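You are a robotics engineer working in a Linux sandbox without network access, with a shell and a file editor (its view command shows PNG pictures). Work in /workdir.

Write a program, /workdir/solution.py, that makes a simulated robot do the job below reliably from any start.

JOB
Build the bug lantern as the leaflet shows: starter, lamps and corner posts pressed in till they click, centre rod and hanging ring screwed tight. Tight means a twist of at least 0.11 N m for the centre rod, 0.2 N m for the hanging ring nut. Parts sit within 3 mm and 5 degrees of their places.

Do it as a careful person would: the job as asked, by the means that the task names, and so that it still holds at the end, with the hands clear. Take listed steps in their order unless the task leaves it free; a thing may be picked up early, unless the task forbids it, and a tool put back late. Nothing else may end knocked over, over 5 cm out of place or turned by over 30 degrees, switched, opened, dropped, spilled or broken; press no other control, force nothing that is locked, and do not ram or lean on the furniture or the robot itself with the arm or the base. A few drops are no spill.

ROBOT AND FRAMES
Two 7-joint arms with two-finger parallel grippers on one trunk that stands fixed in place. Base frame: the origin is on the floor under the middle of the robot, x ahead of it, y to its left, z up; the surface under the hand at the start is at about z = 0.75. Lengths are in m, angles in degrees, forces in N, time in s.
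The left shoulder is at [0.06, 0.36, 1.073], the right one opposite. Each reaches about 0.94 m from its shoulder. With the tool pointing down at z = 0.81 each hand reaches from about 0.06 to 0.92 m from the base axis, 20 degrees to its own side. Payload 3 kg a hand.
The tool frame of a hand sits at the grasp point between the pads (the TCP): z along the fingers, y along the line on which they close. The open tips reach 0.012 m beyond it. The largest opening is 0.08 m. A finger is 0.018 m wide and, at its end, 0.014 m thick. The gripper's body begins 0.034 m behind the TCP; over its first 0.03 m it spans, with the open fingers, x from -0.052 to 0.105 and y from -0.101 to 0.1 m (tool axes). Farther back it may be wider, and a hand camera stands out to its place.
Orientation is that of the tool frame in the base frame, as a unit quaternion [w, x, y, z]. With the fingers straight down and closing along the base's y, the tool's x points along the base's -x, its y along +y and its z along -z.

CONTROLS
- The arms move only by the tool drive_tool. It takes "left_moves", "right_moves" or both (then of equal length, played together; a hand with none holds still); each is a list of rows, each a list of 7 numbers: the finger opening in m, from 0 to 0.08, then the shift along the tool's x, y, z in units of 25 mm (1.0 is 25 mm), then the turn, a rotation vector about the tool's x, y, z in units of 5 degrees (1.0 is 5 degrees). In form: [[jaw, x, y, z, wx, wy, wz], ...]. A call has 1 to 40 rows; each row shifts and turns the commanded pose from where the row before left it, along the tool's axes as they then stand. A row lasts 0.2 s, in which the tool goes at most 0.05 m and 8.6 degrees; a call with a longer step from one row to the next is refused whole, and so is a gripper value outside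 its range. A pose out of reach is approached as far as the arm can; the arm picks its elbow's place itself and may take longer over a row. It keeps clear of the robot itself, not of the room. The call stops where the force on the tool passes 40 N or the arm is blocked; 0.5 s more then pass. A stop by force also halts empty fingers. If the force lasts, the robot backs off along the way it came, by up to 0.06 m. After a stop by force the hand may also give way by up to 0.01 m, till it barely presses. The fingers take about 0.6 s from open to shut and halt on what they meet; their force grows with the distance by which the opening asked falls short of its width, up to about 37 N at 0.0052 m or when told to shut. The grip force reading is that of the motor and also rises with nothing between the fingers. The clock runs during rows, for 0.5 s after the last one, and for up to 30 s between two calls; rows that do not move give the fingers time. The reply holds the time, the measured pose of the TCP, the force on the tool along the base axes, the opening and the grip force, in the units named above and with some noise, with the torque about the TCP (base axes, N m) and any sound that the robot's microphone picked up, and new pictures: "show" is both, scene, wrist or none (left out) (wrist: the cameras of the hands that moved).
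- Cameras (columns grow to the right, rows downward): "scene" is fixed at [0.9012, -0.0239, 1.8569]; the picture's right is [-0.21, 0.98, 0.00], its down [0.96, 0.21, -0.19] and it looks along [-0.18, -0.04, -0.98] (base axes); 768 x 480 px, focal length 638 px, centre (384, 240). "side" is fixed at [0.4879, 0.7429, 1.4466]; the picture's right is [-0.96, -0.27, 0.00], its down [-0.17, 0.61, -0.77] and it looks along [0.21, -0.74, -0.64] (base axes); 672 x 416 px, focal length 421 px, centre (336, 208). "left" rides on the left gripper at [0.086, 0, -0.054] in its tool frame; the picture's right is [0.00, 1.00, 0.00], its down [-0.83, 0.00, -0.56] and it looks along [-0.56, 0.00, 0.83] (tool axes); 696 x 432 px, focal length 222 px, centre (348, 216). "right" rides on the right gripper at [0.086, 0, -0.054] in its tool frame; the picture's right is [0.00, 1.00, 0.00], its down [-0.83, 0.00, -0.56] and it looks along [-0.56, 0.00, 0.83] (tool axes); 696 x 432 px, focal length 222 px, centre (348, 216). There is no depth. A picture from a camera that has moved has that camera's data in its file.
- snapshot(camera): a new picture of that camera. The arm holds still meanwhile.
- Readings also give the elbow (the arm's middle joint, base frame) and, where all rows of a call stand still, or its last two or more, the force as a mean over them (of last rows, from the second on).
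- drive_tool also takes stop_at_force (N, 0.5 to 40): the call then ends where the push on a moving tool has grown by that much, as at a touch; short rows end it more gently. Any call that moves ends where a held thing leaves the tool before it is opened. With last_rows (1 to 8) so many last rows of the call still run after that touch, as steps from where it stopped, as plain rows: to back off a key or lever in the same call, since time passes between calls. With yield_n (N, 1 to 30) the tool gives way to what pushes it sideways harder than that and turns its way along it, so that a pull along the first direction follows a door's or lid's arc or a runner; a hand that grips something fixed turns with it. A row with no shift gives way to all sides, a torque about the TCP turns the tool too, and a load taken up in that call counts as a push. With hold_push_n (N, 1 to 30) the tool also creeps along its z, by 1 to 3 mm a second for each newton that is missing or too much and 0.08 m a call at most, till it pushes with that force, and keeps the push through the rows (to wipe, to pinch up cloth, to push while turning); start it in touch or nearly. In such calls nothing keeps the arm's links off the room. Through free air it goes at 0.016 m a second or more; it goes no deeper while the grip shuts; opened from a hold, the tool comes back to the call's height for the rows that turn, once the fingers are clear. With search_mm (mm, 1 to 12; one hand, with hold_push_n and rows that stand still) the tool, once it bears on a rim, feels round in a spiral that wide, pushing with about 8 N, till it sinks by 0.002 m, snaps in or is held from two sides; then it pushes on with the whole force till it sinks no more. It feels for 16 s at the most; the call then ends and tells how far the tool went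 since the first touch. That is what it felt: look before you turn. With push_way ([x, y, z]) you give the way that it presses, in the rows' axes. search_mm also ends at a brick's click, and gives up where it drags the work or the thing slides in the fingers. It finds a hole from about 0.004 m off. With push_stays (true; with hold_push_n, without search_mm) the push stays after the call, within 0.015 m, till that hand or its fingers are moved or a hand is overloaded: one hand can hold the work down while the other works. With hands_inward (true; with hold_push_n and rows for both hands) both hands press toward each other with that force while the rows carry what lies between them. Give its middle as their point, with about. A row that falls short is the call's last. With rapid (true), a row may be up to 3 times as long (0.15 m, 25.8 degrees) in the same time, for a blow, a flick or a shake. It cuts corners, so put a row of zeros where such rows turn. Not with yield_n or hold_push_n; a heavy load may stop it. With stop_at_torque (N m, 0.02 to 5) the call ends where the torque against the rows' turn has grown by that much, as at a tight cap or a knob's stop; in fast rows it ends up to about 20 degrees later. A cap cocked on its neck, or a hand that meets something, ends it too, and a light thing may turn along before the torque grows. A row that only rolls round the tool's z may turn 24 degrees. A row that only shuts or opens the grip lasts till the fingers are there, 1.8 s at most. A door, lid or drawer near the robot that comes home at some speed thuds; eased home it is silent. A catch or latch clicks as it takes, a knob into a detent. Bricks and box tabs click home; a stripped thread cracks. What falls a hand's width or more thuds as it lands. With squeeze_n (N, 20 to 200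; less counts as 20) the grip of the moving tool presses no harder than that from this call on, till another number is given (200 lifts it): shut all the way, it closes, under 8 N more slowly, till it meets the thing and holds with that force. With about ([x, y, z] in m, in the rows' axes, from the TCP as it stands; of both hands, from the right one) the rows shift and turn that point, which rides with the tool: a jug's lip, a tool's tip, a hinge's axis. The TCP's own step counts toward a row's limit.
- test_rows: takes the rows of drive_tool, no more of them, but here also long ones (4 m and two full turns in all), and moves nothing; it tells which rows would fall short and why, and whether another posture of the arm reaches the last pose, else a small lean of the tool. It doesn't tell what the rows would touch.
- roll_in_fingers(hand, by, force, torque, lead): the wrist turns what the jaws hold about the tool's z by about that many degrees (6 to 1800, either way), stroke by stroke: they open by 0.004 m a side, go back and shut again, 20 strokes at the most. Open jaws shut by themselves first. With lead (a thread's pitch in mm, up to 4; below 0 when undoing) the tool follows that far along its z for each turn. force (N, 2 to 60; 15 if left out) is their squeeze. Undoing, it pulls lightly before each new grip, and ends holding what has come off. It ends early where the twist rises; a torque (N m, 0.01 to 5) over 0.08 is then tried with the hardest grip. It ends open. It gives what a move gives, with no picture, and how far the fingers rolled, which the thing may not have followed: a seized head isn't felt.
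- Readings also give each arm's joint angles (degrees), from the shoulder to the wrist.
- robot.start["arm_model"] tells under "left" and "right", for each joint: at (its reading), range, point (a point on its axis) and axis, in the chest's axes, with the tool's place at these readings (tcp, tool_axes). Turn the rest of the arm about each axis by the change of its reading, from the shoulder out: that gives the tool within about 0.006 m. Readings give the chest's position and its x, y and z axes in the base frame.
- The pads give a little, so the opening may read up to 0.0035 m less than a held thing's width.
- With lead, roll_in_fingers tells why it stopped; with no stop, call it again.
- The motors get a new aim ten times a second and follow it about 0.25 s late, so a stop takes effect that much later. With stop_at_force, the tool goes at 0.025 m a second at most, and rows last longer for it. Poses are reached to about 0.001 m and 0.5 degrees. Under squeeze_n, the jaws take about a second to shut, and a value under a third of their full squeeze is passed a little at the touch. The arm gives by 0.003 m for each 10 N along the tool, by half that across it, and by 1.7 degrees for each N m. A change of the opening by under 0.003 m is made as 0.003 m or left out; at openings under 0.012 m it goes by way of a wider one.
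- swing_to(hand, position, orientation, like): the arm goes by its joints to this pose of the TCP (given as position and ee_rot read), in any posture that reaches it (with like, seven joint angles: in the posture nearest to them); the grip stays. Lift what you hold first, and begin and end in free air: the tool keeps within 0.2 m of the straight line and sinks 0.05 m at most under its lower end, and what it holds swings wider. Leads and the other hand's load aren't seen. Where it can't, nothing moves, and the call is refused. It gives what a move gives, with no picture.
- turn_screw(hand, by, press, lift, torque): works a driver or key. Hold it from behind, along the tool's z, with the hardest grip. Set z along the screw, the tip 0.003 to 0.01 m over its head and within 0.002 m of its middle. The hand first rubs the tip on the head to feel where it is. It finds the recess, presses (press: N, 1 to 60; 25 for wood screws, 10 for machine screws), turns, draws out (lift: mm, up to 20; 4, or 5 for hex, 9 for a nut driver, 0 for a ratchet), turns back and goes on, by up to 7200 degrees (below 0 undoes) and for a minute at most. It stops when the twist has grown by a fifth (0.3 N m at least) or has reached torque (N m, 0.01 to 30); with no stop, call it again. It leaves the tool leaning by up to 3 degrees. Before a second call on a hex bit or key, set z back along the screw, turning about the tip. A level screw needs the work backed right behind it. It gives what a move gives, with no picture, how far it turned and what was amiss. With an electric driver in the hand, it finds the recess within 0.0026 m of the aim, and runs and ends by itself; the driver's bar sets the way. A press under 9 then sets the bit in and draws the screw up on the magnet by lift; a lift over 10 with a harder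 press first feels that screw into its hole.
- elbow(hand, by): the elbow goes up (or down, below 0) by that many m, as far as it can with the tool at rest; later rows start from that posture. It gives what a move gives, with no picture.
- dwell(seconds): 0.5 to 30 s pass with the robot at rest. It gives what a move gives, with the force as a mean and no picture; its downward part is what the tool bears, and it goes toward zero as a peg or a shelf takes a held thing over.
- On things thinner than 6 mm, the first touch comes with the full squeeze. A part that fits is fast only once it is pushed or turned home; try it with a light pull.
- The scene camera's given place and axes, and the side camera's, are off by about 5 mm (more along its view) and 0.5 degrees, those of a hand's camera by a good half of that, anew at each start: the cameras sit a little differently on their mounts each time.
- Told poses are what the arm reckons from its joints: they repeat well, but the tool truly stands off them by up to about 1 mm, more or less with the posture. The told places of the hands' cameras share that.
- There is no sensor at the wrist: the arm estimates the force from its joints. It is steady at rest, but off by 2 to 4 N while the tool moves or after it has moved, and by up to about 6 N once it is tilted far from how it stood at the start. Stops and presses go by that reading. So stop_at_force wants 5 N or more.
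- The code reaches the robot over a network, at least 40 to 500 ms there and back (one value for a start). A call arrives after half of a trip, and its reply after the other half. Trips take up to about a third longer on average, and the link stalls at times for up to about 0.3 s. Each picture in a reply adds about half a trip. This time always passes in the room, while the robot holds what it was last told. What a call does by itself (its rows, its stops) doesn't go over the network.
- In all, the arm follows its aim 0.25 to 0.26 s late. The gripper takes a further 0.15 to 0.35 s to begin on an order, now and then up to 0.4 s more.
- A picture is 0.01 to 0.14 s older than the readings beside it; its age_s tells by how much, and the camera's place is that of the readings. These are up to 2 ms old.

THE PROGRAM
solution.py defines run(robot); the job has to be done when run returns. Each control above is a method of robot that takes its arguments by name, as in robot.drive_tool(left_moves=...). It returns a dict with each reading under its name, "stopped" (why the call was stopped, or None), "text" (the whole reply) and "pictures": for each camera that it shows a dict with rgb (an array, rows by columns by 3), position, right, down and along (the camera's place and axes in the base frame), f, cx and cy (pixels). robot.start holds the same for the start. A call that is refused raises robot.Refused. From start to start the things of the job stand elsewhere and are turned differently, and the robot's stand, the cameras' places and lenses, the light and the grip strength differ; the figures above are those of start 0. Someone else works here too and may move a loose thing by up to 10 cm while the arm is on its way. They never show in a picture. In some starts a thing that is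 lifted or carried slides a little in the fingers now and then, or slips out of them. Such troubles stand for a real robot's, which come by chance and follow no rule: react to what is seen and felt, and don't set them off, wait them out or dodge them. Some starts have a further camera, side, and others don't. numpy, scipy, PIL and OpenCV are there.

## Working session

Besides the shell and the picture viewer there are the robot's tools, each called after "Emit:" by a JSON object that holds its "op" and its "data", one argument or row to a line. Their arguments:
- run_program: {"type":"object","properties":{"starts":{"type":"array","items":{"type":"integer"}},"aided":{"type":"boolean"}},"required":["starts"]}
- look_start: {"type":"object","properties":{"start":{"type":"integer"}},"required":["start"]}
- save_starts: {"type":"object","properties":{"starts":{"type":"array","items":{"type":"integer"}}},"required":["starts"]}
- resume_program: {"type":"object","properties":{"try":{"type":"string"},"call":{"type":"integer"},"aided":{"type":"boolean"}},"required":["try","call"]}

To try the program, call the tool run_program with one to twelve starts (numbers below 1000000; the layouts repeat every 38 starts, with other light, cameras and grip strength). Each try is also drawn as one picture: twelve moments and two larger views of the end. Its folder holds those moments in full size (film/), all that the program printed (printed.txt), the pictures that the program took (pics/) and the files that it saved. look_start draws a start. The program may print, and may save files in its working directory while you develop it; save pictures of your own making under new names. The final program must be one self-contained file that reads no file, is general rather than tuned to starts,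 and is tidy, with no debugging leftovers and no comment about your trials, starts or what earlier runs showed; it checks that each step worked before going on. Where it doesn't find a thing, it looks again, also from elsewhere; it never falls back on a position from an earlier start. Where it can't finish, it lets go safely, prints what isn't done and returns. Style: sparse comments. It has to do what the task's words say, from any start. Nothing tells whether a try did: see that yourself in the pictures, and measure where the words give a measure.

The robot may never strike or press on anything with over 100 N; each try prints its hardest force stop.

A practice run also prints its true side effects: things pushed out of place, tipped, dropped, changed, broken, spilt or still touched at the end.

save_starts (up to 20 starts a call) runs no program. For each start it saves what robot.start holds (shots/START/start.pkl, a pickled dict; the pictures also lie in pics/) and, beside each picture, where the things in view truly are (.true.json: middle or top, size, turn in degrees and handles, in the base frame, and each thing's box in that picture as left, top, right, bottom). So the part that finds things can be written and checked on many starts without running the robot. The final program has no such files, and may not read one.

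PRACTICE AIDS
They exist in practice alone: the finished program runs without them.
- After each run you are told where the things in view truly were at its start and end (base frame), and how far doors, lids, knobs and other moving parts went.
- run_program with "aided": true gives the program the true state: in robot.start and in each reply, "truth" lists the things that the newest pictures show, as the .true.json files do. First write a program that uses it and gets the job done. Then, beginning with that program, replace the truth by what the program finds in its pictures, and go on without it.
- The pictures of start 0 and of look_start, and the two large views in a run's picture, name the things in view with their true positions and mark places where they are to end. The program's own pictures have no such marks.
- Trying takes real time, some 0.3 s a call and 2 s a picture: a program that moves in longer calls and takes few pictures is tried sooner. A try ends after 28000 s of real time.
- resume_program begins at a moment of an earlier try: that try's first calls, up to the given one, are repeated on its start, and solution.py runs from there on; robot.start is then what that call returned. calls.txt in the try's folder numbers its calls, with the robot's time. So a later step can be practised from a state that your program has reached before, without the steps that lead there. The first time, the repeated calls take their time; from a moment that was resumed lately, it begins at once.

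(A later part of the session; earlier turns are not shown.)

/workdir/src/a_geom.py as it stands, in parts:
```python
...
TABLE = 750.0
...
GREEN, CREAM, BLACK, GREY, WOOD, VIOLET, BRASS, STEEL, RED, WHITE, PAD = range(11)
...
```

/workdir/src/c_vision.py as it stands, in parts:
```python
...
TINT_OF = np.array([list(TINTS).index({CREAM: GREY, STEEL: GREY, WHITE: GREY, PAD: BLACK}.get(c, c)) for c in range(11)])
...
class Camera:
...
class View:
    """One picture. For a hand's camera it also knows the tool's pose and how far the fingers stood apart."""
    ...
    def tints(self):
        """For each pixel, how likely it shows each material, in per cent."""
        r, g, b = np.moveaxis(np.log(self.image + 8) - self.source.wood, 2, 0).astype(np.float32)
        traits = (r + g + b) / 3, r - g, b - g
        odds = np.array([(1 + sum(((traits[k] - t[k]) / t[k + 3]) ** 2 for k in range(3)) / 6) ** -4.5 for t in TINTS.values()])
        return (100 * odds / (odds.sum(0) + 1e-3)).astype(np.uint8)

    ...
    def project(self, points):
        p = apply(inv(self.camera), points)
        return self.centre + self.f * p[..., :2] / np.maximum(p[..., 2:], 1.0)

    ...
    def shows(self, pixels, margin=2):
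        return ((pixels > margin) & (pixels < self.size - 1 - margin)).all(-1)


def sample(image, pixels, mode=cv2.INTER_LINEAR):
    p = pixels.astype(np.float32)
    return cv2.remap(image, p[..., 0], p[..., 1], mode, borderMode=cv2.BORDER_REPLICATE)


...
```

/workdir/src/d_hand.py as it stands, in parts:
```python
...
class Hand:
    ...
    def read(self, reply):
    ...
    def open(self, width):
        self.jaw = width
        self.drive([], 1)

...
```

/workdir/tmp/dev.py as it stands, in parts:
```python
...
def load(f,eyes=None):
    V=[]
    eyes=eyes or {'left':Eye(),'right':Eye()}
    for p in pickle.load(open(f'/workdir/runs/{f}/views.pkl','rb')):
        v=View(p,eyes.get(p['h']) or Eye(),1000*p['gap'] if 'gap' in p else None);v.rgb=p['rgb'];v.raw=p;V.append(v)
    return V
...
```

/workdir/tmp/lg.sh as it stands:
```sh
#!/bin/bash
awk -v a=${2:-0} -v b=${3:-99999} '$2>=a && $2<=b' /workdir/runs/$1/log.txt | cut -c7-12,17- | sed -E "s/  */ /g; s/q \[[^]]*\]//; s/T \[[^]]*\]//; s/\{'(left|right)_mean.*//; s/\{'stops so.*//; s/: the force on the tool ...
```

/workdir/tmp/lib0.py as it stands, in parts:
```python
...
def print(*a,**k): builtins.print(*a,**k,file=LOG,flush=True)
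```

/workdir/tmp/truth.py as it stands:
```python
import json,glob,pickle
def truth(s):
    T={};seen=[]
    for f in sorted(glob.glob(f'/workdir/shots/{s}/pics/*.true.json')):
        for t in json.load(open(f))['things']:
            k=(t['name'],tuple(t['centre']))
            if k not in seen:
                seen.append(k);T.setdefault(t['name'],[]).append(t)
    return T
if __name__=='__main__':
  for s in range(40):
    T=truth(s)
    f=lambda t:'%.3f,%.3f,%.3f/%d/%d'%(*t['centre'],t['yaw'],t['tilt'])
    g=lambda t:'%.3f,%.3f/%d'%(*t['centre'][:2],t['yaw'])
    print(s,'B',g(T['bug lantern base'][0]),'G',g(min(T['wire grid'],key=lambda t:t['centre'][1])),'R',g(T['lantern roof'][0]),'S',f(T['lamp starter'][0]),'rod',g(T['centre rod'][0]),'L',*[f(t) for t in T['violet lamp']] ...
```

```bash
cd /workdir; cat src/c_vision.py
```

```text
# ---------------------------------------------------------------- vision

MOUNT = frame([86.3, 0, -54.1], Y, unit(np.array([-0.8267, 0, -0.5627])), unit(np.array([-0.5627, 0, 0.8267])))
CREDIT, GOOD, SURE = 0.55, 0.78, 0.95

# Brightness, redness and blueness of each material against the table's wood (logarithms), with their spreads.
TINTS = {GREEN: (-0.6, -0.62, 0.12, 0.4, 0.12, 0.17), BLACK: (-1.2, -0.22, 0.33, 0.3, 0.1, 0.15),
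         GREY: (0.1, -0.19, 0.29, 0.33, 0.06, 0.1), WOOD: (0.0, -0.01, 0.03, 0.35, 0.06, 0.11),
         VIOLET: (0.0, -0.08, 0.82, 0.35, 0.09, 0.17), BRASS: (-0.1, 0.0, -0.6, 0.45, 0.12, 0.24),
         RED: (-0.6, 0.5, 0.22, 0.4, 0.2, 0.18)}
TINT_OF = np.array([list(TINTS).index({CREAM: GREY, STEEL: GREY, WHITE: GREY, PAD: BLACK}.get(c, c)) for c in range(11)])
GLINT = len(TINTS)


class Camera:
    def __init__(self):
        self.mount, self.wood = MOUNT, None


class View:
    """One picture. For a hand's camera it also knows the tool's pose and how far the fingers stood apart."""

    def __init__(self, picture, source, gap=None):
        self.source, self.gap, self.f = source, gap, picture['f']
        self.centre = np.array([picture['cx'], picture['cy']]) - 0.5
        self.image = cv2.GaussianBlur(picture['rgb'].astype(np.float32), (0, 0), 0.6)
        self.size = np.array(self.image.shape[1::-1])
        axes = Rotation.from_matrix(np.column_stack([picture[k] for k in ('right', 'down', 'along')])).as_matrix()
        self.tool = frame(1000 * np.array(picture['position']), *axes.T) @ inv(MOUNT)
        self.blockers = [] if gap is None else [(PALM, self.tool)] + finger_bodies(self.tool, gap)
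        if source.wood is None:
            pixels = self.project(np.column_stack([RNG.uniform([600, -500], [900, 500], (4000, 2)), np.full(4000, TABLE)]))
            colours = np.log(sample(self.image, pixels[self.shows(pixels)][None])[0] + 8)
            order = np.argsort(colours[:, 2] - colours[:, 0])
            source.wood = np.median(colours[order[:len(order) // 3]], axis=0)

    @property
    def camera(self):
        return self.tool @ self.source.mount

    def tints(self):
        """For each pixel, how likely it shows each material, in per cent."""
        r, g, b = np.moveaxis(np.log(self.image + 8) - self.source.wood, 2, 0).astype(np.float32)
        traits = (r + g + b) / 3, r - g, b - g
        odds = np.array([(1 + sum(((traits[k] - t[k]) / t[k + 3]) ** 2 for k in range(3)) / 6) ** -4.5 for t in TINTS.values()])
        return (100 * odds / (odds.sum(0) + 1e-3)).astype(np.uint8)

    def relief(self, bodies):
        """For each pixel, how high above the table it meets the hands or these bodies."""
        pixels = np.stack(np.meshgrid(*[np.arange(1.5, n, 4) for n in self.size]), -1)
        rays = self.rays(pixels.reshape(-1, 2))
        depth, _, _, owner = cast(self.camera[:3, 3], rays, self.blockers + bodies)
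        height = (self.camera[2, 3] + depth * rays[:, 2] - TABLE) * (owner >= 0)
        return cv2.resize(cv2.dilate(height.reshape(pixels.shape[:2]), np.ones((2, 2))), tuple(self.size))

    def fresh(self, bodies, width):
        """1 for the pixels that are clear of these bodies' edges, else 0."""
        pixels = self.project(np.vstack([apply(T, shape.edges[:, 0]) for shape, T in bodies] or [np.zeros((1, 3))]))
        known = np.zeros(self.image.shape[:2], np.uint8)
        known[tuple(np.rint(pixels[self.shows(pixels)]).astype(int).T[::-1])] = 1
        return 1 - cv2.dilate(known, np.ones((width, width))).astype(np.float32)

    def glints(self, bodies):
        """For each pixel, in per cent, how much it looks like steel: grey, with edges that are not these bodies'."""
        edges = np.minimum(1, np.hypot(*np.gradient(np.log(self.image.mean(2) + 20))) / 0.06) ** 2
        grey, fresh = self.tints[TINT_OF[[GREY, BLACK]]].sum(0, dtype=np.float32), self.fresh(bodies, 7)
        return cv2.GaussianBlur(edges * grey * fresh, (0, 0), 2) / (cv2.GaussianBlur(fresh, (0, 0), 2) + 0.3)

    def grain(self, bodies):
        """For each pixel, the way that the edges round it run, as a vector at twice their normal's angle."""
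        down, right = np.gradient(np.log(self.image + 20), axis=(0, 1))
        field = ((right + 1j * down) ** 2).mean(2)
        field *= (0.6 + 0.4 * self.fresh(bodies, 5)) / (abs(field) + 0.025 ** 2)
        return cv2.GaussianBlur(np.float32(np.dstack([field.real, field.imag])), (0, 0), 1.8)

    def project(self, points):
        p = apply(inv(self.camera), points)
        return self.centre + self.f * p[..., :2] / np.maximum(p[..., 2:], 1.0)

    def rays(self, pixels):
        return unit(np.insert((pixels - self.centre) / self.f, 2, 1.0, axis=-1)) @ self.camera[:3, :3].T

    def shows(self, pixels, margin=2):
        return ((pixels > margin) & (pixels < self.size - 1 - margin)).all(-1)


def sample(image, pixels, mode=cv2.INTER_LINEAR):
    p = pixels.astype(np.float32)
    return cv2.remap(image, p[..., 0], p[..., 1], mode, borderMode=cv2.BORDER_REPLICATE)


def across(view, points, tangents):
    pixels = view.project(points)
    step = view.project(points + 0.5 * tangents) - pixels
    return pixels, unit(step)[:, ::-1] * [1, -1], 2 * np.linalg.norm(step, axis=1)


def outline(view, shape, T, others, most=450):
    """The shape's edge points that should show in the view, with the colour step across each and a weight."""
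    origin = view.camera[:3, 3]
    edges = shape.edges
    sight = edges[:, 0] - apply(inv(T), origin)
    front = np.einsum('nkj,nj->nk', edges[:, 2:], sight) < 0
    sharp = np.einsum('nj,nj->n', edges[:, 2], edges[:, 3]) < 0.75
    edges = edges[(front[:, 0] != front[:, 1]) | (sharp & front[:, 0])]
    points = apply(T, edges[:, 0])
    pixels, normals, scale = across(view, points, edges[:, 1] @ T[:3, :3].T)
    keep = np.flatnonzero(view.shows(pixels) & (RNG.random(len(edges)) < 1.2 * scale))[:4 * most]
    edges, points, pixels, normals = edges[keep], points[keep], pixels[keep], normals[keep]
    probes = np.vstack([pixels, pixels - 0.9 * normals, pixels + 0.9 * normals])
    found = cast(origin, view.rays(probes), [(shape, T)] + others)
    depth, colour, normal, owner = (a.reshape(3, len(edges), *a.shape[1:]) for a in found)
    distance = np.linalg.norm(points - origin, axis=1)
    seen = (depth[0] > distance - 1.2) & ((owner[1] == 0) | (owner[2] == 0))
    seen &= ~((owner[1:] != 0) & (depth[1:] < distance - 4)).any(0)
    step, mean = COLOURS[colour[2]] - COLOURS[colour[1]], COLOURS[colour[2]] + COLOURS[colour[1]]
    level = np.linalg.norm(mean, axis=1, keepdims=True)
    brighter = (step * mean).sum(1, keepdims=True) / level ** 2
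    by_hue = (abs(brighter) < 0.25) | ((colour[1:] == GREEN).any(0) & (colour[1:] == GREY).any(0))[:, None]
    step = step - by_hue * brighter * mean
    vague = (colour[1:] == STEEL).any(0) | ((colour[1:] == WHITE).any(0) & (abs(brighter[:, 0]) < 0.25))
    signed = (np.linalg.norm(step, axis=1) > 0.06 * level[:, 0]) & ~vague
    step = unit(step) * np.where(by_hue, 1.8, 1.0) * signed[:, None]
    crease = (normal[1] * normal[2]).sum(1) < 0.8
    weight = np.where(signed, 1.0, np.where(colour[1] != colour[2], 0.7, 0.3 * crease)) * seen
    keep = np.flatnonzero(weight)[:most]
    return edges[keep, :2], step[keep], weight[keep]


def peaks(view, pixels, normals, steps, reach):
    """Offsets and strengths of the clearest edges on a line across each pixel."""
    offsets = np.arange(-2 * reach - 3, 2 * reach + 4) / 2
    profile = sample(view.image, pixels[:, None] + offsets[:, None] * normals[:, None], cv2.INTER_CUBIC)
    change = profile[:, 2:] - profile[:, :-2]
    signed = np.einsum('nmc,nc->nm', change, steps)
    slope = np.where(steps.any(1)[:, None], signed, np.linalg.norm(change, axis=2))
    a, b, c = slope[:, :-2], slope[:, 1:-1], slope[:, 2:]
    top = (b > a) & (b >= c) & (b > 0)
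    place = offsets[2:-2] + top * 0.25 * (a - c) / np.minimum(a - 2 * b + c, -1e-6)
    relative = top * b / (np.linalg.norm(profile[:, 2:-2], axis=2) + 30)
    strength = relative ** 2 / (relative ** 2 + 0.035 ** 2)
    strength *= (0.55 + 0.45 * relative / (relative.max(1, keepdims=True) + 1e-6))
    best = np.argsort(-strength, axis=1)[:, :2 + reach // 2]
    return np.take_along_axis(place, best, 1), np.take_along_axis(strength, best, 1)


def nearest(moves, places, strengths, blur):
    error = places - moves[..., None]
    match = strengths * np.exp(-0.5 * (error / blur) ** 2)
    k = match.argmax(-1)[..., None]
    return np.take_along_axis(error, k, -1)[..., 0], np.take_along_axis(match, k, -1)[..., 0]


def fit(shape, T, views, others, sigma, about=None, blocked=True):
    """Moves the shape onto the edges in the views. sigma says how far off it may be along and round the axes
    of the frame `about`. Returns the pose, the share of its edges that were found and the information matrix."""
    about = T @ shift(shape.middle) if about is None else about
    sigma = np.asarray(sigma, float)
    start, d, quality, information = inv(about) @ T, np.zeros(6), 0.0, np.zeros((6, 6))
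    lines = None
    for stage in range(3):
        F = about @ twist(d * sigma)
        T = F @ start
        if stage < 2:
            lines = [(v, *outline(v, shape, T, others + (v.blockers if blocked else []), 600 // (len(views) + 1)))
                     for v in views]
            lines = [line for line in lines if len(line[1]) > 5]
        if not lines:
            return T, 0.0, information
        rows = []
        for view, edges, steps, weight in lines:
            points = apply(T, edges[:, 0])
            pixels, normals, _ = across(view, points, edges[:, 1] @ T[:3, :3].T)
            moved = [points + 0.1 * a for a in about[:3, :3].T]
            moved += [points + np.radians(0.1) * np.cross(a, points - F[:3, 3]) for a in about[:3, :3].T]
            rows.append((view, pixels, normals, steps, 10 * ((view.project(np.array(moved)) - pixels) * normals).sum(2).T))
        raw = np.vstack([r[4] for r in rows])
        J, weight = raw * sigma, np.concatenate([line[3] for line in lines])
        spread = np.percentile(np.linalg.norm(J, axis=1), 85)
        reach = int(np.clip(2.5 * spread, 3, 24)) if stage == 0 else 3
        places, strengths = (np.vstack(a) for a in zip(*[peaks(*r[:4], reach) for r in rows]))
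        weight = weight / weight.sum()
        tries, blurs = np.zeros((1, 6)), [1.2, 0.9, 0.7, 0.7, 0.7]
        if stage == 0:
            blur = np.clip(spread / 4, 1.0, 2.5)
            grid = np.arange(-reach, reach + 0.1, 0.5)
            table = nearest(np.tile(grid[:, None], len(J)), places, strengths, blur)[1]
            tries = RNG.normal(size=(2500, 6)) * RNG.uniform(0.4, 1.3, (2500, 1)) * (sigma > 0)
            cells = np.clip(np.rint(2 * (tries @ J.T + reach)), 0, len(grid) - 1).astype(int)
            score = table[cells, np.arange(len(J))] @ weight - 0.004 * (tries ** 2).sum(1)
            tries = np.vstack([np.zeros(6), tries[np.argsort(-score)[:15]]])
            blurs = np.geomspace(blur, 0.8, 7)
        for blur in blurs:
            error, match = nearest(tries @ J.T, places, strengths, blur)
            w = 250 * match * weight
            H = np.einsum('kn,ni,nj->kij', w, J, J, optimize=True) + np.eye(6)
            tries = tries + np.linalg.solve(H, ((w * error) @ J - tries - d)[..., None])[..., 0]
        match = nearest(tries @ J.T, places, strengths, 0.8)[1]
        k = np.argmax(match @ weight - 0.004 * ((tries + d) ** 2).sum(1))
        d, quality = d + tries[k], match[k] @ weight
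        information = raw.T @ (raw * (250 * match[k] * weight)[:, None])
    return about @ twist(d * sigma) @ start, quality, information


def colour_match(shape, T, views, others):
    """How well the pictures' colours agree with the shape where it should show."""
    points = apply(T, shape.skin[RNG.integers(len(shape.skin), size=300)] * 0.9 + 0.1 * shape.middle)
    tints, odds = [], []
    for view in views:
        pixels = view.project(points)
        pixels = pixels[view.shows(pixels)]
        _, colour, _, owner = cast(view.camera[:3, 3], view.rays(pixels), [(shape, T)] + others + view.blockers)
        column, row = np.rint(pixels[owner == 0]).astype(int).T
        tints += list(TINT_OF[colour[owner == 0]])
        odds += list(view.tints[TINT_OF[colour[owner == 0]], row, column] / 100)
    tints, odds = np.array(tints), np.array(odds)
    return np.average(odds, weights=np.bincount(tints)[tints] ** -0.5) if len(odds) > 15 else 0.0


def contrast(shape, A, B, views, others):
    """From -1 to 1: how much better the colours suit pose A than pose B, where the two would differ."""
    points, gains = np.vstack([apply(T, shape.skin[::2] * 0.96 + 0.04 * shape.middle) for T in (A, B)]), [np.zeros(20)]
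    for view in views:
        pixels = view.project(points)
        pixels = pixels[view.shows(pixels)]
        a, b = (TINT_OF[cast(view.camera[:3, 3], view.rays(pixels), [(shape, T)] + others + view.blockers)[1]] for T in (A, B))
        column, row = np.rint(pixels).astype(int).T
        gains.append((view.tints[a, row, column] / 100 - view.tints[b, row, column] / 100)[a != b])
    return np.concatenate(gains).mean()


def marks(shape, T):
    """Points in the shape with their tints, and points round it, as rows of x, y, z, tint and weight."""
    low, high = apply(T, shape.skin).min(0), apply(T, shape.skin).max(0)
    aims = apply(T, shape.skin[RNG.integers(len(shape.skin), size=900)] * 0.93 + 0.07 * shape.middle)
    eye = (low + high) / 2 + [-170, 0, 300]
    rays = unit(aims - eye)
    depth, colour, _, owner = cast(eye, rays, [(shape, T)])
    points, tints = (eye + rays * depth[:, None])[owner == 0], np.where(colour == STEEL, GLINT, TINT_OF[colour])[owner == 0]
    share = np.bincount(tints)[tints] ** -0.8 * np.where(tints == TINT_OF[GREY], 0.25, 1)
    pick = RNG.choice(len(points), 48, p=share / share.sum())
    rows = np.column_stack([points[pick, :2], 5 * np.rint(points[pick, 2] / 5), tints[pick], np.full(48, 1 / 48)])
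    flat = apply(T, shape.skin)[:, :2]
    rim = cv2.convexHull(flat.astype(np.float32))[:, 0].astype(float)
    rim = np.vstack([rim, rim[:1]])
    length = np.r_[0, np.cumsum(np.linalg.norm(np.diff(rim, axis=0), axis=1))]
    rim = np.column_stack([np.interp(np.linspace(0, length[-1], 24, endpoint=False), length, c) for c in rim.T])
    rim += 9 * unit(np.roll(rim, -1, 0) - np.roll(rim, 1, 0))[:, ::-1] * [1, -1]
    main = np.bincount(tints[pick]).argmax()
    return np.vstack([rows, np.column_stack([rim, np.full((24, 3), [10, main, -0.9 / 24])])])


def seeds(kind, views, region, others):
    """The poses on the table within the region (x0, x1, y0, y1) whose colours suit the kind best."""
    cell, pad = 2.5, int(kind.shape.radius / 2.5) + 8
    xs, ys = (np.arange(a - pad * cell, b + pad * cell, cell) for a, b in (region[:2], region[2:]))
    size = len(xs) - 2 * pad, len(ys) - 2 * pad
    marked = [marks(kind.shape, rest) for rest in kind.rests]
    wanted, reliefs = np.unique(np.vstack(marked)[:, 2:4], axis=0), [view.relief(others) for view in views]
    layers = [[*view.tints, view.glints(others) if GLINT in wanted[:, 1] else None] for view in views]
    charts, found = {}, []
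    for z in np.unique(wanted[:, 0]):
        tints = wanted[wanted[:, 0] == z, 1].astype(int)
        level, odds, weight = np.stack(np.broadcast_arrays(xs[:, None], ys, TABLE + 2 + z), -1), 0.02, 0.15
        for view, relief, layer in zip(views, reliefs, layers):
            pixels = view.project(level)
            seen = view.shows(pixels) * (sample(relief, pixels) < 12 + 0.6 * z)
            odds, weight = odds + seen / 100 * [sample(layer[tint], pixels) for tint in tints], weight + seen
        charts.update({(z, tint): cv2.GaussianBlur(np.float32(chart / weight), (0, 0), 0.8) for tint, chart in zip(tints, odds)})
    for rest, rows in zip(kind.rests, marked):
        for yaw in np.arange(-kind.swivel, kind.swivel, 90 / int(kind.shape.radius / 10 + 3)):
            score = np.zeros(size, np.float32)
            cells = np.rint(apply(turn(Z, yaw), rows[:, :3])[:, :2] / cell).astype(int) + pad
            for (i, j), (_, _, z, tint, share) in zip(cells, rows):
                score += share * charts[z, tint][i:i + size[0], j:j + size[1]]
            tops = np.argwhere(score == cv2.dilate(score, np.ones((9, 9))))
            tops = tops[np.argsort(-score[tuple(tops.T)])[:4]]
            found += [(score[i, j], shift(xs[i + pad], ys[j + pad], TABLE + 2) @ turn(Z, yaw) @ rest) for i, j in tops]
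    found.sort(key=lambda f: -f[0])
    return [T for score, T in found if score > 0.5 * found[0][0]]


def plate_seeds(kind, views, region, others):
    """The poses of a fallen plate, resting on whatever is there, whose rim and bars suit the pictures best."""
    (w, _, h), steps = kind.shape.high.max(0) - kind.shape.middle, np.linspace(-0.85, 0.85, 5)
    lines = np.array([row for side in (1, -1) for t in steps for row in ((w * side, 0, h * t, *Z), (w * t, 0, h * side, *X))]
                     + [((w - 13) * t, 0, (h - 20) * u, *Z) for t in np.linspace(-1, 1, 4) for u in (-1, 0, 1)])
    rails = np.array([p for side in (1, -1) for t in steps for p in (((w - 4) * side, 0, 0.7 * h * t), (w * t, 0, (h - 7) * side))])
    face = np.array(list(itertools.product(np.linspace(-w, w, 7), [0], np.linspace(-h, h, 9))))
    solid, ground = skin_of(others), np.full((400, 400), TABLE, np.float32)
    np.maximum.at(ground, tuple(np.clip(np.rint(solid[:, 1::-1] / 4 + [200, 0]), 0, 399).astype(int).T), np.minimum(solid[:, 2], TABLE + 45))
    tint, n = TINT_OF[kind.shape.colours[0]], len(lines)
    charts = [np.float32(np.dstack([view.grain(others), view.relief(others), view.tints[tint] / 100])) for view in views]

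    def placed(guesses):
        R = Rotation.from_euler('ZXY', guesses[:, 2:], degrees=True).as_matrix()
        p = face @ R.transpose(0, 2, 1)
        heights = sample(ground, (p[..., :2] + guesses[:, None, :2]) / 4 + [0, 200], cv2.INTER_NEAREST) - p[..., 2]
        return np.c_[guesses[:, :2], heights.max(1) + 1.5], R

    def score(guesses):
        middles, R = placed(guesses)
        points, ways = np.vstack([lines[:, :3], rails]) @ R.transpose(0, 2, 1) + middles[:, None], lines[:, 3:] @ R.transpose(0, 2, 1)
        total, count = 0, points.shape[1]
        for view, chart in zip(views, charts):
            pixels = view.project(points)
            normals = (view.project(points[:, :n] + ways) - pixels[:, :n]) @ [1j, -1]
            found = sample(chart, pixels)
            grain = found[:, :n, :2] @ [1, 1j]
            along = (grain * (normals.conj() / abs(normals)) ** 2).real
            merit = np.hstack([np.minimum(1, 3 * along * abs(along) / (abs(grain) + 1e-3)), found[:, n:, 3] - 0.8])
            facing = np.minimum(1, 3 * abs((unit(middles - view.camera[:3, 3]) * R[..., 1]).sum(1)))
            weight = view.shows(pixels) * (found[..., 2] < points[..., 2] - TABLE + 8) * facing[:, None]
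            total, count = total + (merit * weight).sum(1), count + weight.sum(1)
        return total / count

    pool = []
    for _ in range(min(24, int(np.ptp(region[:2]) * np.ptp(region[2:]) / 9000))):
        guesses = RNG.uniform([region[0], region[2], -180, 0, 0], [region[1], region[3], 180, 100, 0], (8000, 5))
        guesses[:, 4] = RNG.choice([0, 0, 90], 8000) + RNG.normal(size=8000) * guesses[:, 3] / 4
        guesses = guesses[np.argsort(-score(guesses))[:50]]
        for spread in np.geomspace(9, 2, 7):
            tries = guesses[:, None] + spread * RNG.normal(size=(50, 24, 5)) * np.linspace(0, 1, 24)[:, None] ** 0.7
            scores = score(tries.reshape(-1, 5)).reshape(50, 24)
            guesses = tries[np.arange(50), scores.argmax(1)]
        pool += zip(scores.max(1), *placed(guesses))
    return [frame(middle, *R.T) @ shift(-kind.shape.middle) for _, middle, R in sorted(pool, key=lambda p: -p[0])]


def alike(kind, A, B, distance, angle):
    if np.linalg.norm(apply(A, kind.shape.middle) - apply(B, kind.shape.middle)) > distance:
        return False
    return max(np.trace((A @ S)[:3, :3].T @ B[:3, :3]) for S in kind.turns) > 1 + 2 * np.cos(np.radians(angle))


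def clearest(views, kind, T, others, count=3):
    """The views that show most of the thing. Seen edge-on, a fallen plate would pass for any line."""
    shape = kind.shape
    points = apply(T, shape.skin[RNG.integers(len(shape.skin), size=60)] * 0.9 + 0.1 * shape.middle)

    def facing(view):
        return abs(unit(points.mean(0) - view.camera[:3, 3]) @ T[:3, 1])

    def merit(view):
        pixels = view.project(points)
        depth, _, _, owner = cast(view.camera[:3, 3], view.rays(pixels), [(shape, T)] + others + view.blockers)
        return ((owner == 0) * view.shows(pixels) / depth).sum()

    if kind.plate and kind.propped:
        views = [view for k, view in enumerate(sorted(views, key=facing, reverse=True)) if k < 2 or facing(view) > 0.3]
    return views if len(views) <= count else sorted(views, key=merit)[-count:]


def settle(kind, T, views, others, side, height=0.3, tilt=0.1):
    """Fits a resting thing that may be so far off sideways, in height and in tilt. Returns its pose and credit."""
    shape = kind.shape
    about, views = shift(apply(T, shape.middle)), clearest(views, kind, T, others)
    T, quality, _ = fit(shape, T, views, others, [side, side, height, tilt, tilt, 60 * side / shape.radius], about)
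    return T, quality / kind.quality * min(1.0, 0.25 + colour_match(shape, T, views, others))


def track(kind, T, views, others, sides=(1.5, 4, 9)):
    """Fits a resting thing near its pose, casting wider until it shows clearly."""
    best, tilt = (T, 0.0), kind.rocks if T[2, 2] < 0.999 else 0.1
    for side in sides:
        found = settle(kind, T, views, others, side, 0.3 + tilt * kind.shape.radius / 200, tilt)
        if side > 2:
            found = settle(kind, found[0], views, others, 1.2, 0.3, tilt / 2)
        best = found if found[1] > best[1] + 0.04 else best
        if best[1] > SURE:
            break
    return best


def oddness(kind, T, solid):
    """How much speaks against a pose: sinking into the table or other things, or a steep plate that nothing props up."""
    shape, local = kind.shape, apply(inv(T), solid)
    lowest = apply(T, shape.skin)[:, 2].min()
    sunk = max(0, TABLE - 3 - lowest) / 20 * kind.propped
    if not kind.plate:
        return sunk + shape.holds(local, 2.5) / 60
    local, half = local - shape.middle, shape.high.max(0) - shape.middle
    over = (abs(local - 8 * np.sign(T[2, 1]) * Y) < half - [6, -4, 18]).all(1)
    props = (abs(local) < half + 4).all(1) & (solid[:, 2] > lowest + 13)
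    return sunk + over.sum() / 60 + 0.25 * (abs(T[2, 1]) < 0.85 and not props.any())


def search(kind, views, region, others, taken=(), hints=()):
    """The likeliest pose of a thing of this kind in the region, away from the poses already taken."""
    shape, solid, tried, best = kind.shape, skin_of(others), [], (None, 0.0)
    spacing = 8 + np.ptp(shape.skin[:, :2], axis=0).min() / 2
    sigmas = [(3 + shape.radius / 35, 1.5, 60 / shape.radius), (1.8, 1, 60 / shape.radius)]

    def better(T):
        for sigma in [(5, 6, 6), (3, 3, 3), (1.5, 1.5, 1.5)] if kind.propped else sigmas:
            T, credit = settle(kind, T, views, others, *sigma)
        if kind.propped and credit > best[1]:
            credit = 0.6 * credit + 0.4 * min(settle(kind, T, [view], others, 0.5)[1] for view in clearest(views, kind, T, others))
        credit *= 1 - min(0.5, oddness(kind, T, solid))
        return (T, credit) if credit > best[1] and not any(alike(kind, T, S, spacing, 180) for S in taken) else best

    for T in [*hints, *(plate_seeds if kind.plate else seeds)(kind, views, region, others)]:
        nearby = [S for S in tried if alike(kind, T, S, shape.radius, 180)]
        if (len(nearby) > 5 + 10 * kind.propped or any(alike(kind, T, S, spacing, 180) for S in taken)
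                or any(alike(kind, T, S, 8 + shape.radius / 20, 20 - 10 * kind.propped) for S in nearby)):
            continue
        tried.append(T)
        best = better(T)
        if len(tried) - len(hints) >= (4 if best[1] > SURE + 0.15 else 8 if best[1] > GOOD + 0.15 * kind.propped else 20 + 10 * kind.propped):
            break
    for k in range(12 * kind.propped):
        if best[0] is not None and (k < 3 or best[1] < SURE + 0.1):
            jolt = twist(RNG.normal(size=6) * [4, 4, 6, 7, 7, 7]) @ turn(Y if kind.plate else Z, k % 2 * (90 if kind.plate else RNG.uniform(0, 180)))
            best = better(best[0] @ shift(shape.middle) @ jolt @ shift(-shape.middle))
    return best


def calibrate(views, base=None):
    """Finds how a hand's camera sits on its mount, from the fingers and, if it is known, the base in its pictures."""
    source, terms = views[0].source, []

    def term(view, T, information, about, doubt):
        spread = np.linalg.inv(information + 1e-3 * np.eye(6)) + np.diag(np.square(doubt))
        return view.tool, inv(view.camera) @ about, inv(T) @ about, np.linalg.cholesky(np.linalg.inv(spread)).T

    def misses(d):
        mount, moved = MOUNT @ twist(d[:6]), twist(np.r_[d[6:9], 0, 0, d[9]])
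        rows = [W @ untwist(inv(tool @ mount @ seen) @ (base @ moved if on_base else tool) @ local)
                for on_base, (tool, seen, local, W) in terms]
        return np.concatenate(rows + [d[:6] / [3, 3, 3, 0.3, 0.3, 0.3], d[6:] / [9, 9, 0.7, 9]])

    for view in views:
        pair, T = finger_pair(view.gap), view.tool
        for sigma in ([3, 3, 3, 0.1, 0.1, 0.1], [1, 1, 1, 0.2, 0.2, 0.2]):
            T, quality, information = fit(pair, T, [view], [], sigma, view.tool, blocked=False)
        if quality > 0.6:
            terms.append((False, term(view, T, information, T, [0.9, 0.3, 1.0, 0.08, 0.5, 0.08])))
        if base is not None:
            about = base @ shift(0, 0, 35)
            T, quality, information = fit(BASE, base, [view], [], [2, 2, 1, 0.25, 0.25, 0.7], about)
            if quality > 0.35:
                terms.append((True, term(view, T, information, T @ shift(0, 0, 35), [0.5, 0.5, 0.5, 0.1, 0.1, 0.1])))
    source.mount = MOUNT @ twist(least_squares(misses, np.zeros(10), loss='soft_l1').x[:6])
```

```bash
cd /workdir/tmp; cat dev.py | head -20; cat > t115.py <<'EOF'
exec(open('rv.py').read())
import json, glob
for n in range(0,38,1):
    d=pickle.load(open(f'/workdir/shots/{n}/start.pkl','rb'))
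    tr=json.load(open(sorted(glob.glob(f'/workdir/shots/{n}/pics/*scene.true.json'))[0])) if glob.glob(f'/workdir/shots/{n}/pics/*scene.true.json') else None
    out=[]
    for h in ('left','right'):
        v=View(d['pictures'][h],Camera(),80.)
        xs=np.arange(400,640,2.); ys=v.tool[1,3]+np.r_[-220:-100:10,100:220:10]
        P=np.stack(np.broadcast_arrays(xs[:,None],ys,TABLE),-1)
        px=v.project(P); w=np.ma.array(sample(v.tints[TINT_OF[WOOD]],px),mask=~v.shows(px)).mean(1).filled(-1)
        k=np.argmax(np.cumsum((w>=0)*(40-w)))
        out.append((xs[k]+1,round(w[max(0,k-10):k-2].mean()),round(w[k+3:k+12].mean())))
    x=None
    if tr:
        tr=tr if isinstance(tr,list) else tr.get('things',tr)
        x=[round(1000*t['centre'][0]+42) for t in tr if t['name']=='guard panel'][:1]
    print(n,out,x,end=' | ')
EOF
OMP_NUM_THREADS=1 python3 t115.py | sed 's/np.float64//g; s/[()]//g; s/\.0//g'
```

```text
import sys,pickle,glob,time,os
for _f in sorted(glob.glob(os.environ.get('SRC','/workdir/src')+'/[a-f]_*.py')): exec(compile(open(_f).read(),_f,'exec'))
np.set_printoptions(precision=2,suppress=True,linewidth=200)
class Eye:
    def __init__(s,t=(0,0,0),r=(0,0,0)): s.mount=MOUNT@twist(np.r_[t,r]);s.wood=None
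def load(f,eyes=None):
    V=[]
    eyes=eyes or {'left':Eye(),'right':Eye()}
    for p in pickle.load(open(f'/workdir/runs/{f}/views.pkl','rb')):
        v=View(p,eyes.get(p['h']) or Eye(),1000*p['gap'] if 'gap' in p else None);v.rgb=p['rgb'];v.raw=p;V.append(v)
    return V
def E3(): return {'left':Eye([1.09,-0.14,5.56],[-0.015,0.305,-0.06]),'right':Eye([1.63,5.13,2.2],[-0.16,0.316,0.095])}
def overlay(v,bodies,others=[],size=700,pad=12,focus=None,blocked=True,gamma=0.65):
    P=[]
    for i,(s,T) in enumerate(bodies):
        e,st,w=outline(v,s,T,[b for j,b in enumerate(bodies) if j!=i]+others+(v.blockers if blocked else []),3000)
        if len(e): P.append(np.c_[v.project(apply(T,e[:,0])),w])
    P=np.vstack(P) if P else np.array([[348,216,1.]])
    Q=P[:,:2] if focus is None else v.project(focus)
    c=(Q.min(0)+Q.max(0))/2;r=(Q.max(0)-Q.min(0)).max()/2+pad;k=size/2/r
0 [401, 60, -1, 401, 41, -1] [710] | 1 [401, 66, 84, 523, 19, 91] [710] | 2 [401, 54, -1, 525, 31, 92] [710] | 3 [401, 73, 87, 431, 38, 48] [710] | 4 [401, 82, 87, 401, 63, 12] [760] | 5 [473, 31, 44, 519, 25, 85] [710] | 6 [401, 65, 91, 437, 34, 51] [710] | 7 [533, 40, 66, 437, 41, 46] [710] | 8 [527, 33, 65, 401, 64, 69] [710] | 9 [403, 70, 91, 525, 26, 93] [710] | 10 [401, 54, -1, 401, 50, -1] [710] | 11 [401, 62, 64, 521, 40, 88] [710] | 12 [505, 34, 53, 409, 35, 46] [710] | 13 [401, 74, -1, 401, 54, -1] [760] | 14 [505, 34, 46, 527, 23, 93] [710] | 15 [401, 49, -1, 527, 21, 92] [710] | 16 [503, 28, 40, 525, 24, 93] [710] | 17 [401, 66, 64, 525, 18, 90] [710] | 18 [401, 65, 66, 529, 20, 93] [710] | 19 [401, 68, 74, 401, 59, 59] [710] | 20 [401, 67, -1, 531, 15, 94] [723] | 21 [401, 70, 89, 525, 35, 93] [726] | 22 [555, 35, 42, 401, 59, 58] [760] | 23 [401, 73, 83, 401, 59, 60] [710] | 24 [529, 33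, 55, 525, 9, 93] [710] | 25 [401, 67, 75, 527, 10, 94] [710] | 26 [401, 64, 65, 525, 30, 89] [710] | 27 [401, 68, 79, 417, 44, 46] [710] | 28 [401, 76, 87, 401, 65, 54] [760] | 29 [401, 69, 70, 577, 23, 91] [760] | 30 [401, 71, 73, 525, 20, 90] [710] | 31 [401, 65, -1, 527, 28, 92] [710] | 32 [401, 49, -1, 509, 33, 61] [710] | 33 [401, 69, 89, 401, 58, 45] [710] | 34 [401, 49, -1, 401, 59, 61] [710] | 35 [407, -1, 63, 521, 26, 88] [710] | 36 [401, 64, 75, 403, 57, 44] [710] | 37 [561, 34, 58, 401, 49, -1] [710] | 
```

```bash
cd /workdir; for a in "019_start15 950 1056" "019_start14 1020 1176" "019_start5 1225 1312"; do echo "== $a"; tmp/lg.sh $a 120 | grep -v " #" | grep -v "JUMP" | head -16; done; ls -la runs/019_start1[45]/ runs/019_start5 | grep views
```

```text
== 019_start15 950 1056
 952 showing guard panel 1.16 ERR [-1.3 -1.3 -0.5] tilt 0.2/0 yaw 179.3/-1.0
 952 DONE guard panel
 952 PICK guard panel left spot(0,100,w3) at [ -0. 0. 100.] along [ 0. 0. -100.] x [-100. 0. 0.] skew 0 drag None cost 4
 959 refit rack 0.79 [706.8 372. 750. ] z[ 0 0 100] yaw 0.2 
 959 showing guard panel 0.14 ERR [ -10.3 -167.3 47.1] tilt 0.1/98 yaw 0.2/-2.0
 959 seek rack 0.37 [705.8 480.1 754.3] z[ 0 0 100] yaw 0.4 
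 969 bad grip 0 0.0
 978 seek rack 0.34 [706.7 472.7 753.7] z[ -1 0 100] yaw 0.1 
 978 seek rack 0.31 [707.2 480.6 754.7] z[ 0 0 100] yaw -0.2 
 978 seek rack 0.24 [707.3 474.7 751.2] z[ 0 0 100] yaw -5.2 
 1013 seek rack 0.34 [707.9 479.8 755.1] z[ 0 0 100] yaw -0.2 
 1013 seek rack 0.24 [707. 525.3 751.6] z[ 0 0 100] yaw 7.0 
 1013 seek rack 0.29 [705.6 480.7 753.9] z[ 0 0 100] yaw -4.8 
 1054 seek rack 0.31 [711. 475.3 749.2] z[ 0 1 100] yaw -0.5 
 1054 seek rack 0.31 [710.1 168.8 751.6] z[ -1 0 100] yaw -0.1 
 1054 seek rack 0.34 [713.7 171.8 751.8] z[ 0 0 100] yaw 2.7 
== 019_start14 1020 1176
 1023 PICK guard panel left spot(-56,0,w3) at [ 56. -0. 102.] along [ -0. -0. -100.] x [-100. -0. 0.] skew 0 drag None c
 1058 refit guard panel 1.07 [681.2 516.8 753.6] z[ 0 -40 92] yaw 0.4 ERR [ 0.2 0.1 -0.7] tilt 23.4/23 yaw 0.4/0.0
 1071 PLACE guard panel left [-42. -22. 4.] early 0 cost 4.0 lean 0 room 12.0 [ -2. 35. -0. 101. -0. 44. -1.]
 1074 refit rack 0.77 [707.8 400.3 750.6] z[ 0 0 100] yaw -0.0 
 1074 seek rack 0.60 [710.2 401.7 749.8] z[ 0 0 100] yaw 0.7 
 1074 sight0 0.73 [-0.4 -0.1 -1.9 -0.4 1.3 0.1] ERR [-1.9 1.6 1.3] tilt 1.7/1 yaw -0.3/0.0
 1074 sight1 0.68 [-0.5 -0.2 -4.4 0. 1.7 0. ] ERR [-2.2 1.1 4.2] tilt 2.1/1 yaw -0.3/0.0
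 1074 line up [ 0.4 -3.3 -128.1] 1.6
 1078 refit rack 0.80 [709.8 400.5 750.5] z[ 0 0 100] yaw 0.2 
 1078 sight0 0.75 [-0.9 -0. -1.7 -0.1 1.2 0. ] ERR [-1.3 0.8 0.9] tilt 0.3/0 yaw 0.3/0.0
 1078 sight1 0.63 [-6.4 -0.2 -5.8 0. 2.3 -0.1] ERR [3.2 0.3 6.1] tilt 1.2/0 yaw 0.3/0.0
 1078 line up [ 1.3 0.3 -114.4] 0.1
 1086 lowered -0.4
 1089 showing guard panel 0.28 ERR [-1. -3.9 0.5] tilt 0.3/4 yaw 0.2/0.0
 1095 seek rack 0.46 [713.1 401.2 749.7] z[ 0 0 100] yaw 0.6 
 1095 seek rack 0.46 [712.6 401.4 749.8] z[ 0 0 100] yaw 0.5 
== 019_start5 1225 1312
 1228 bad grip 0 4.8
 1236 seek rack 0.50 [710.7 425.3 748.5] z[ -1 0 100] yaw -0.3 
 1236 seek rack 0.51 [710.4 425.2 748.6] z[ -1 0 100] yaw -0.3 
 1236 seek rack 0.51 [710.7 425.4 748.4] z[ 0 0 100] yaw -0.2 
 1273 seek rack 0.21 [678.3 30.1 750.7] z[ 0 0 100] yaw -13.8 
 1273 seek rack 0.00 
 1273 seek rack 0.15 [691.4 11.3 753.6] z[ 0 0 100] yaw -26.4 
 1310 seek rack 0.00 
 1310 seek rack 0.00 
 1310 seek rack 0.00 
 1310 SETBACK: the rack is nowhere to be seen
 1310 GAVE UP guard panel the rack is nowhere to be seen
```

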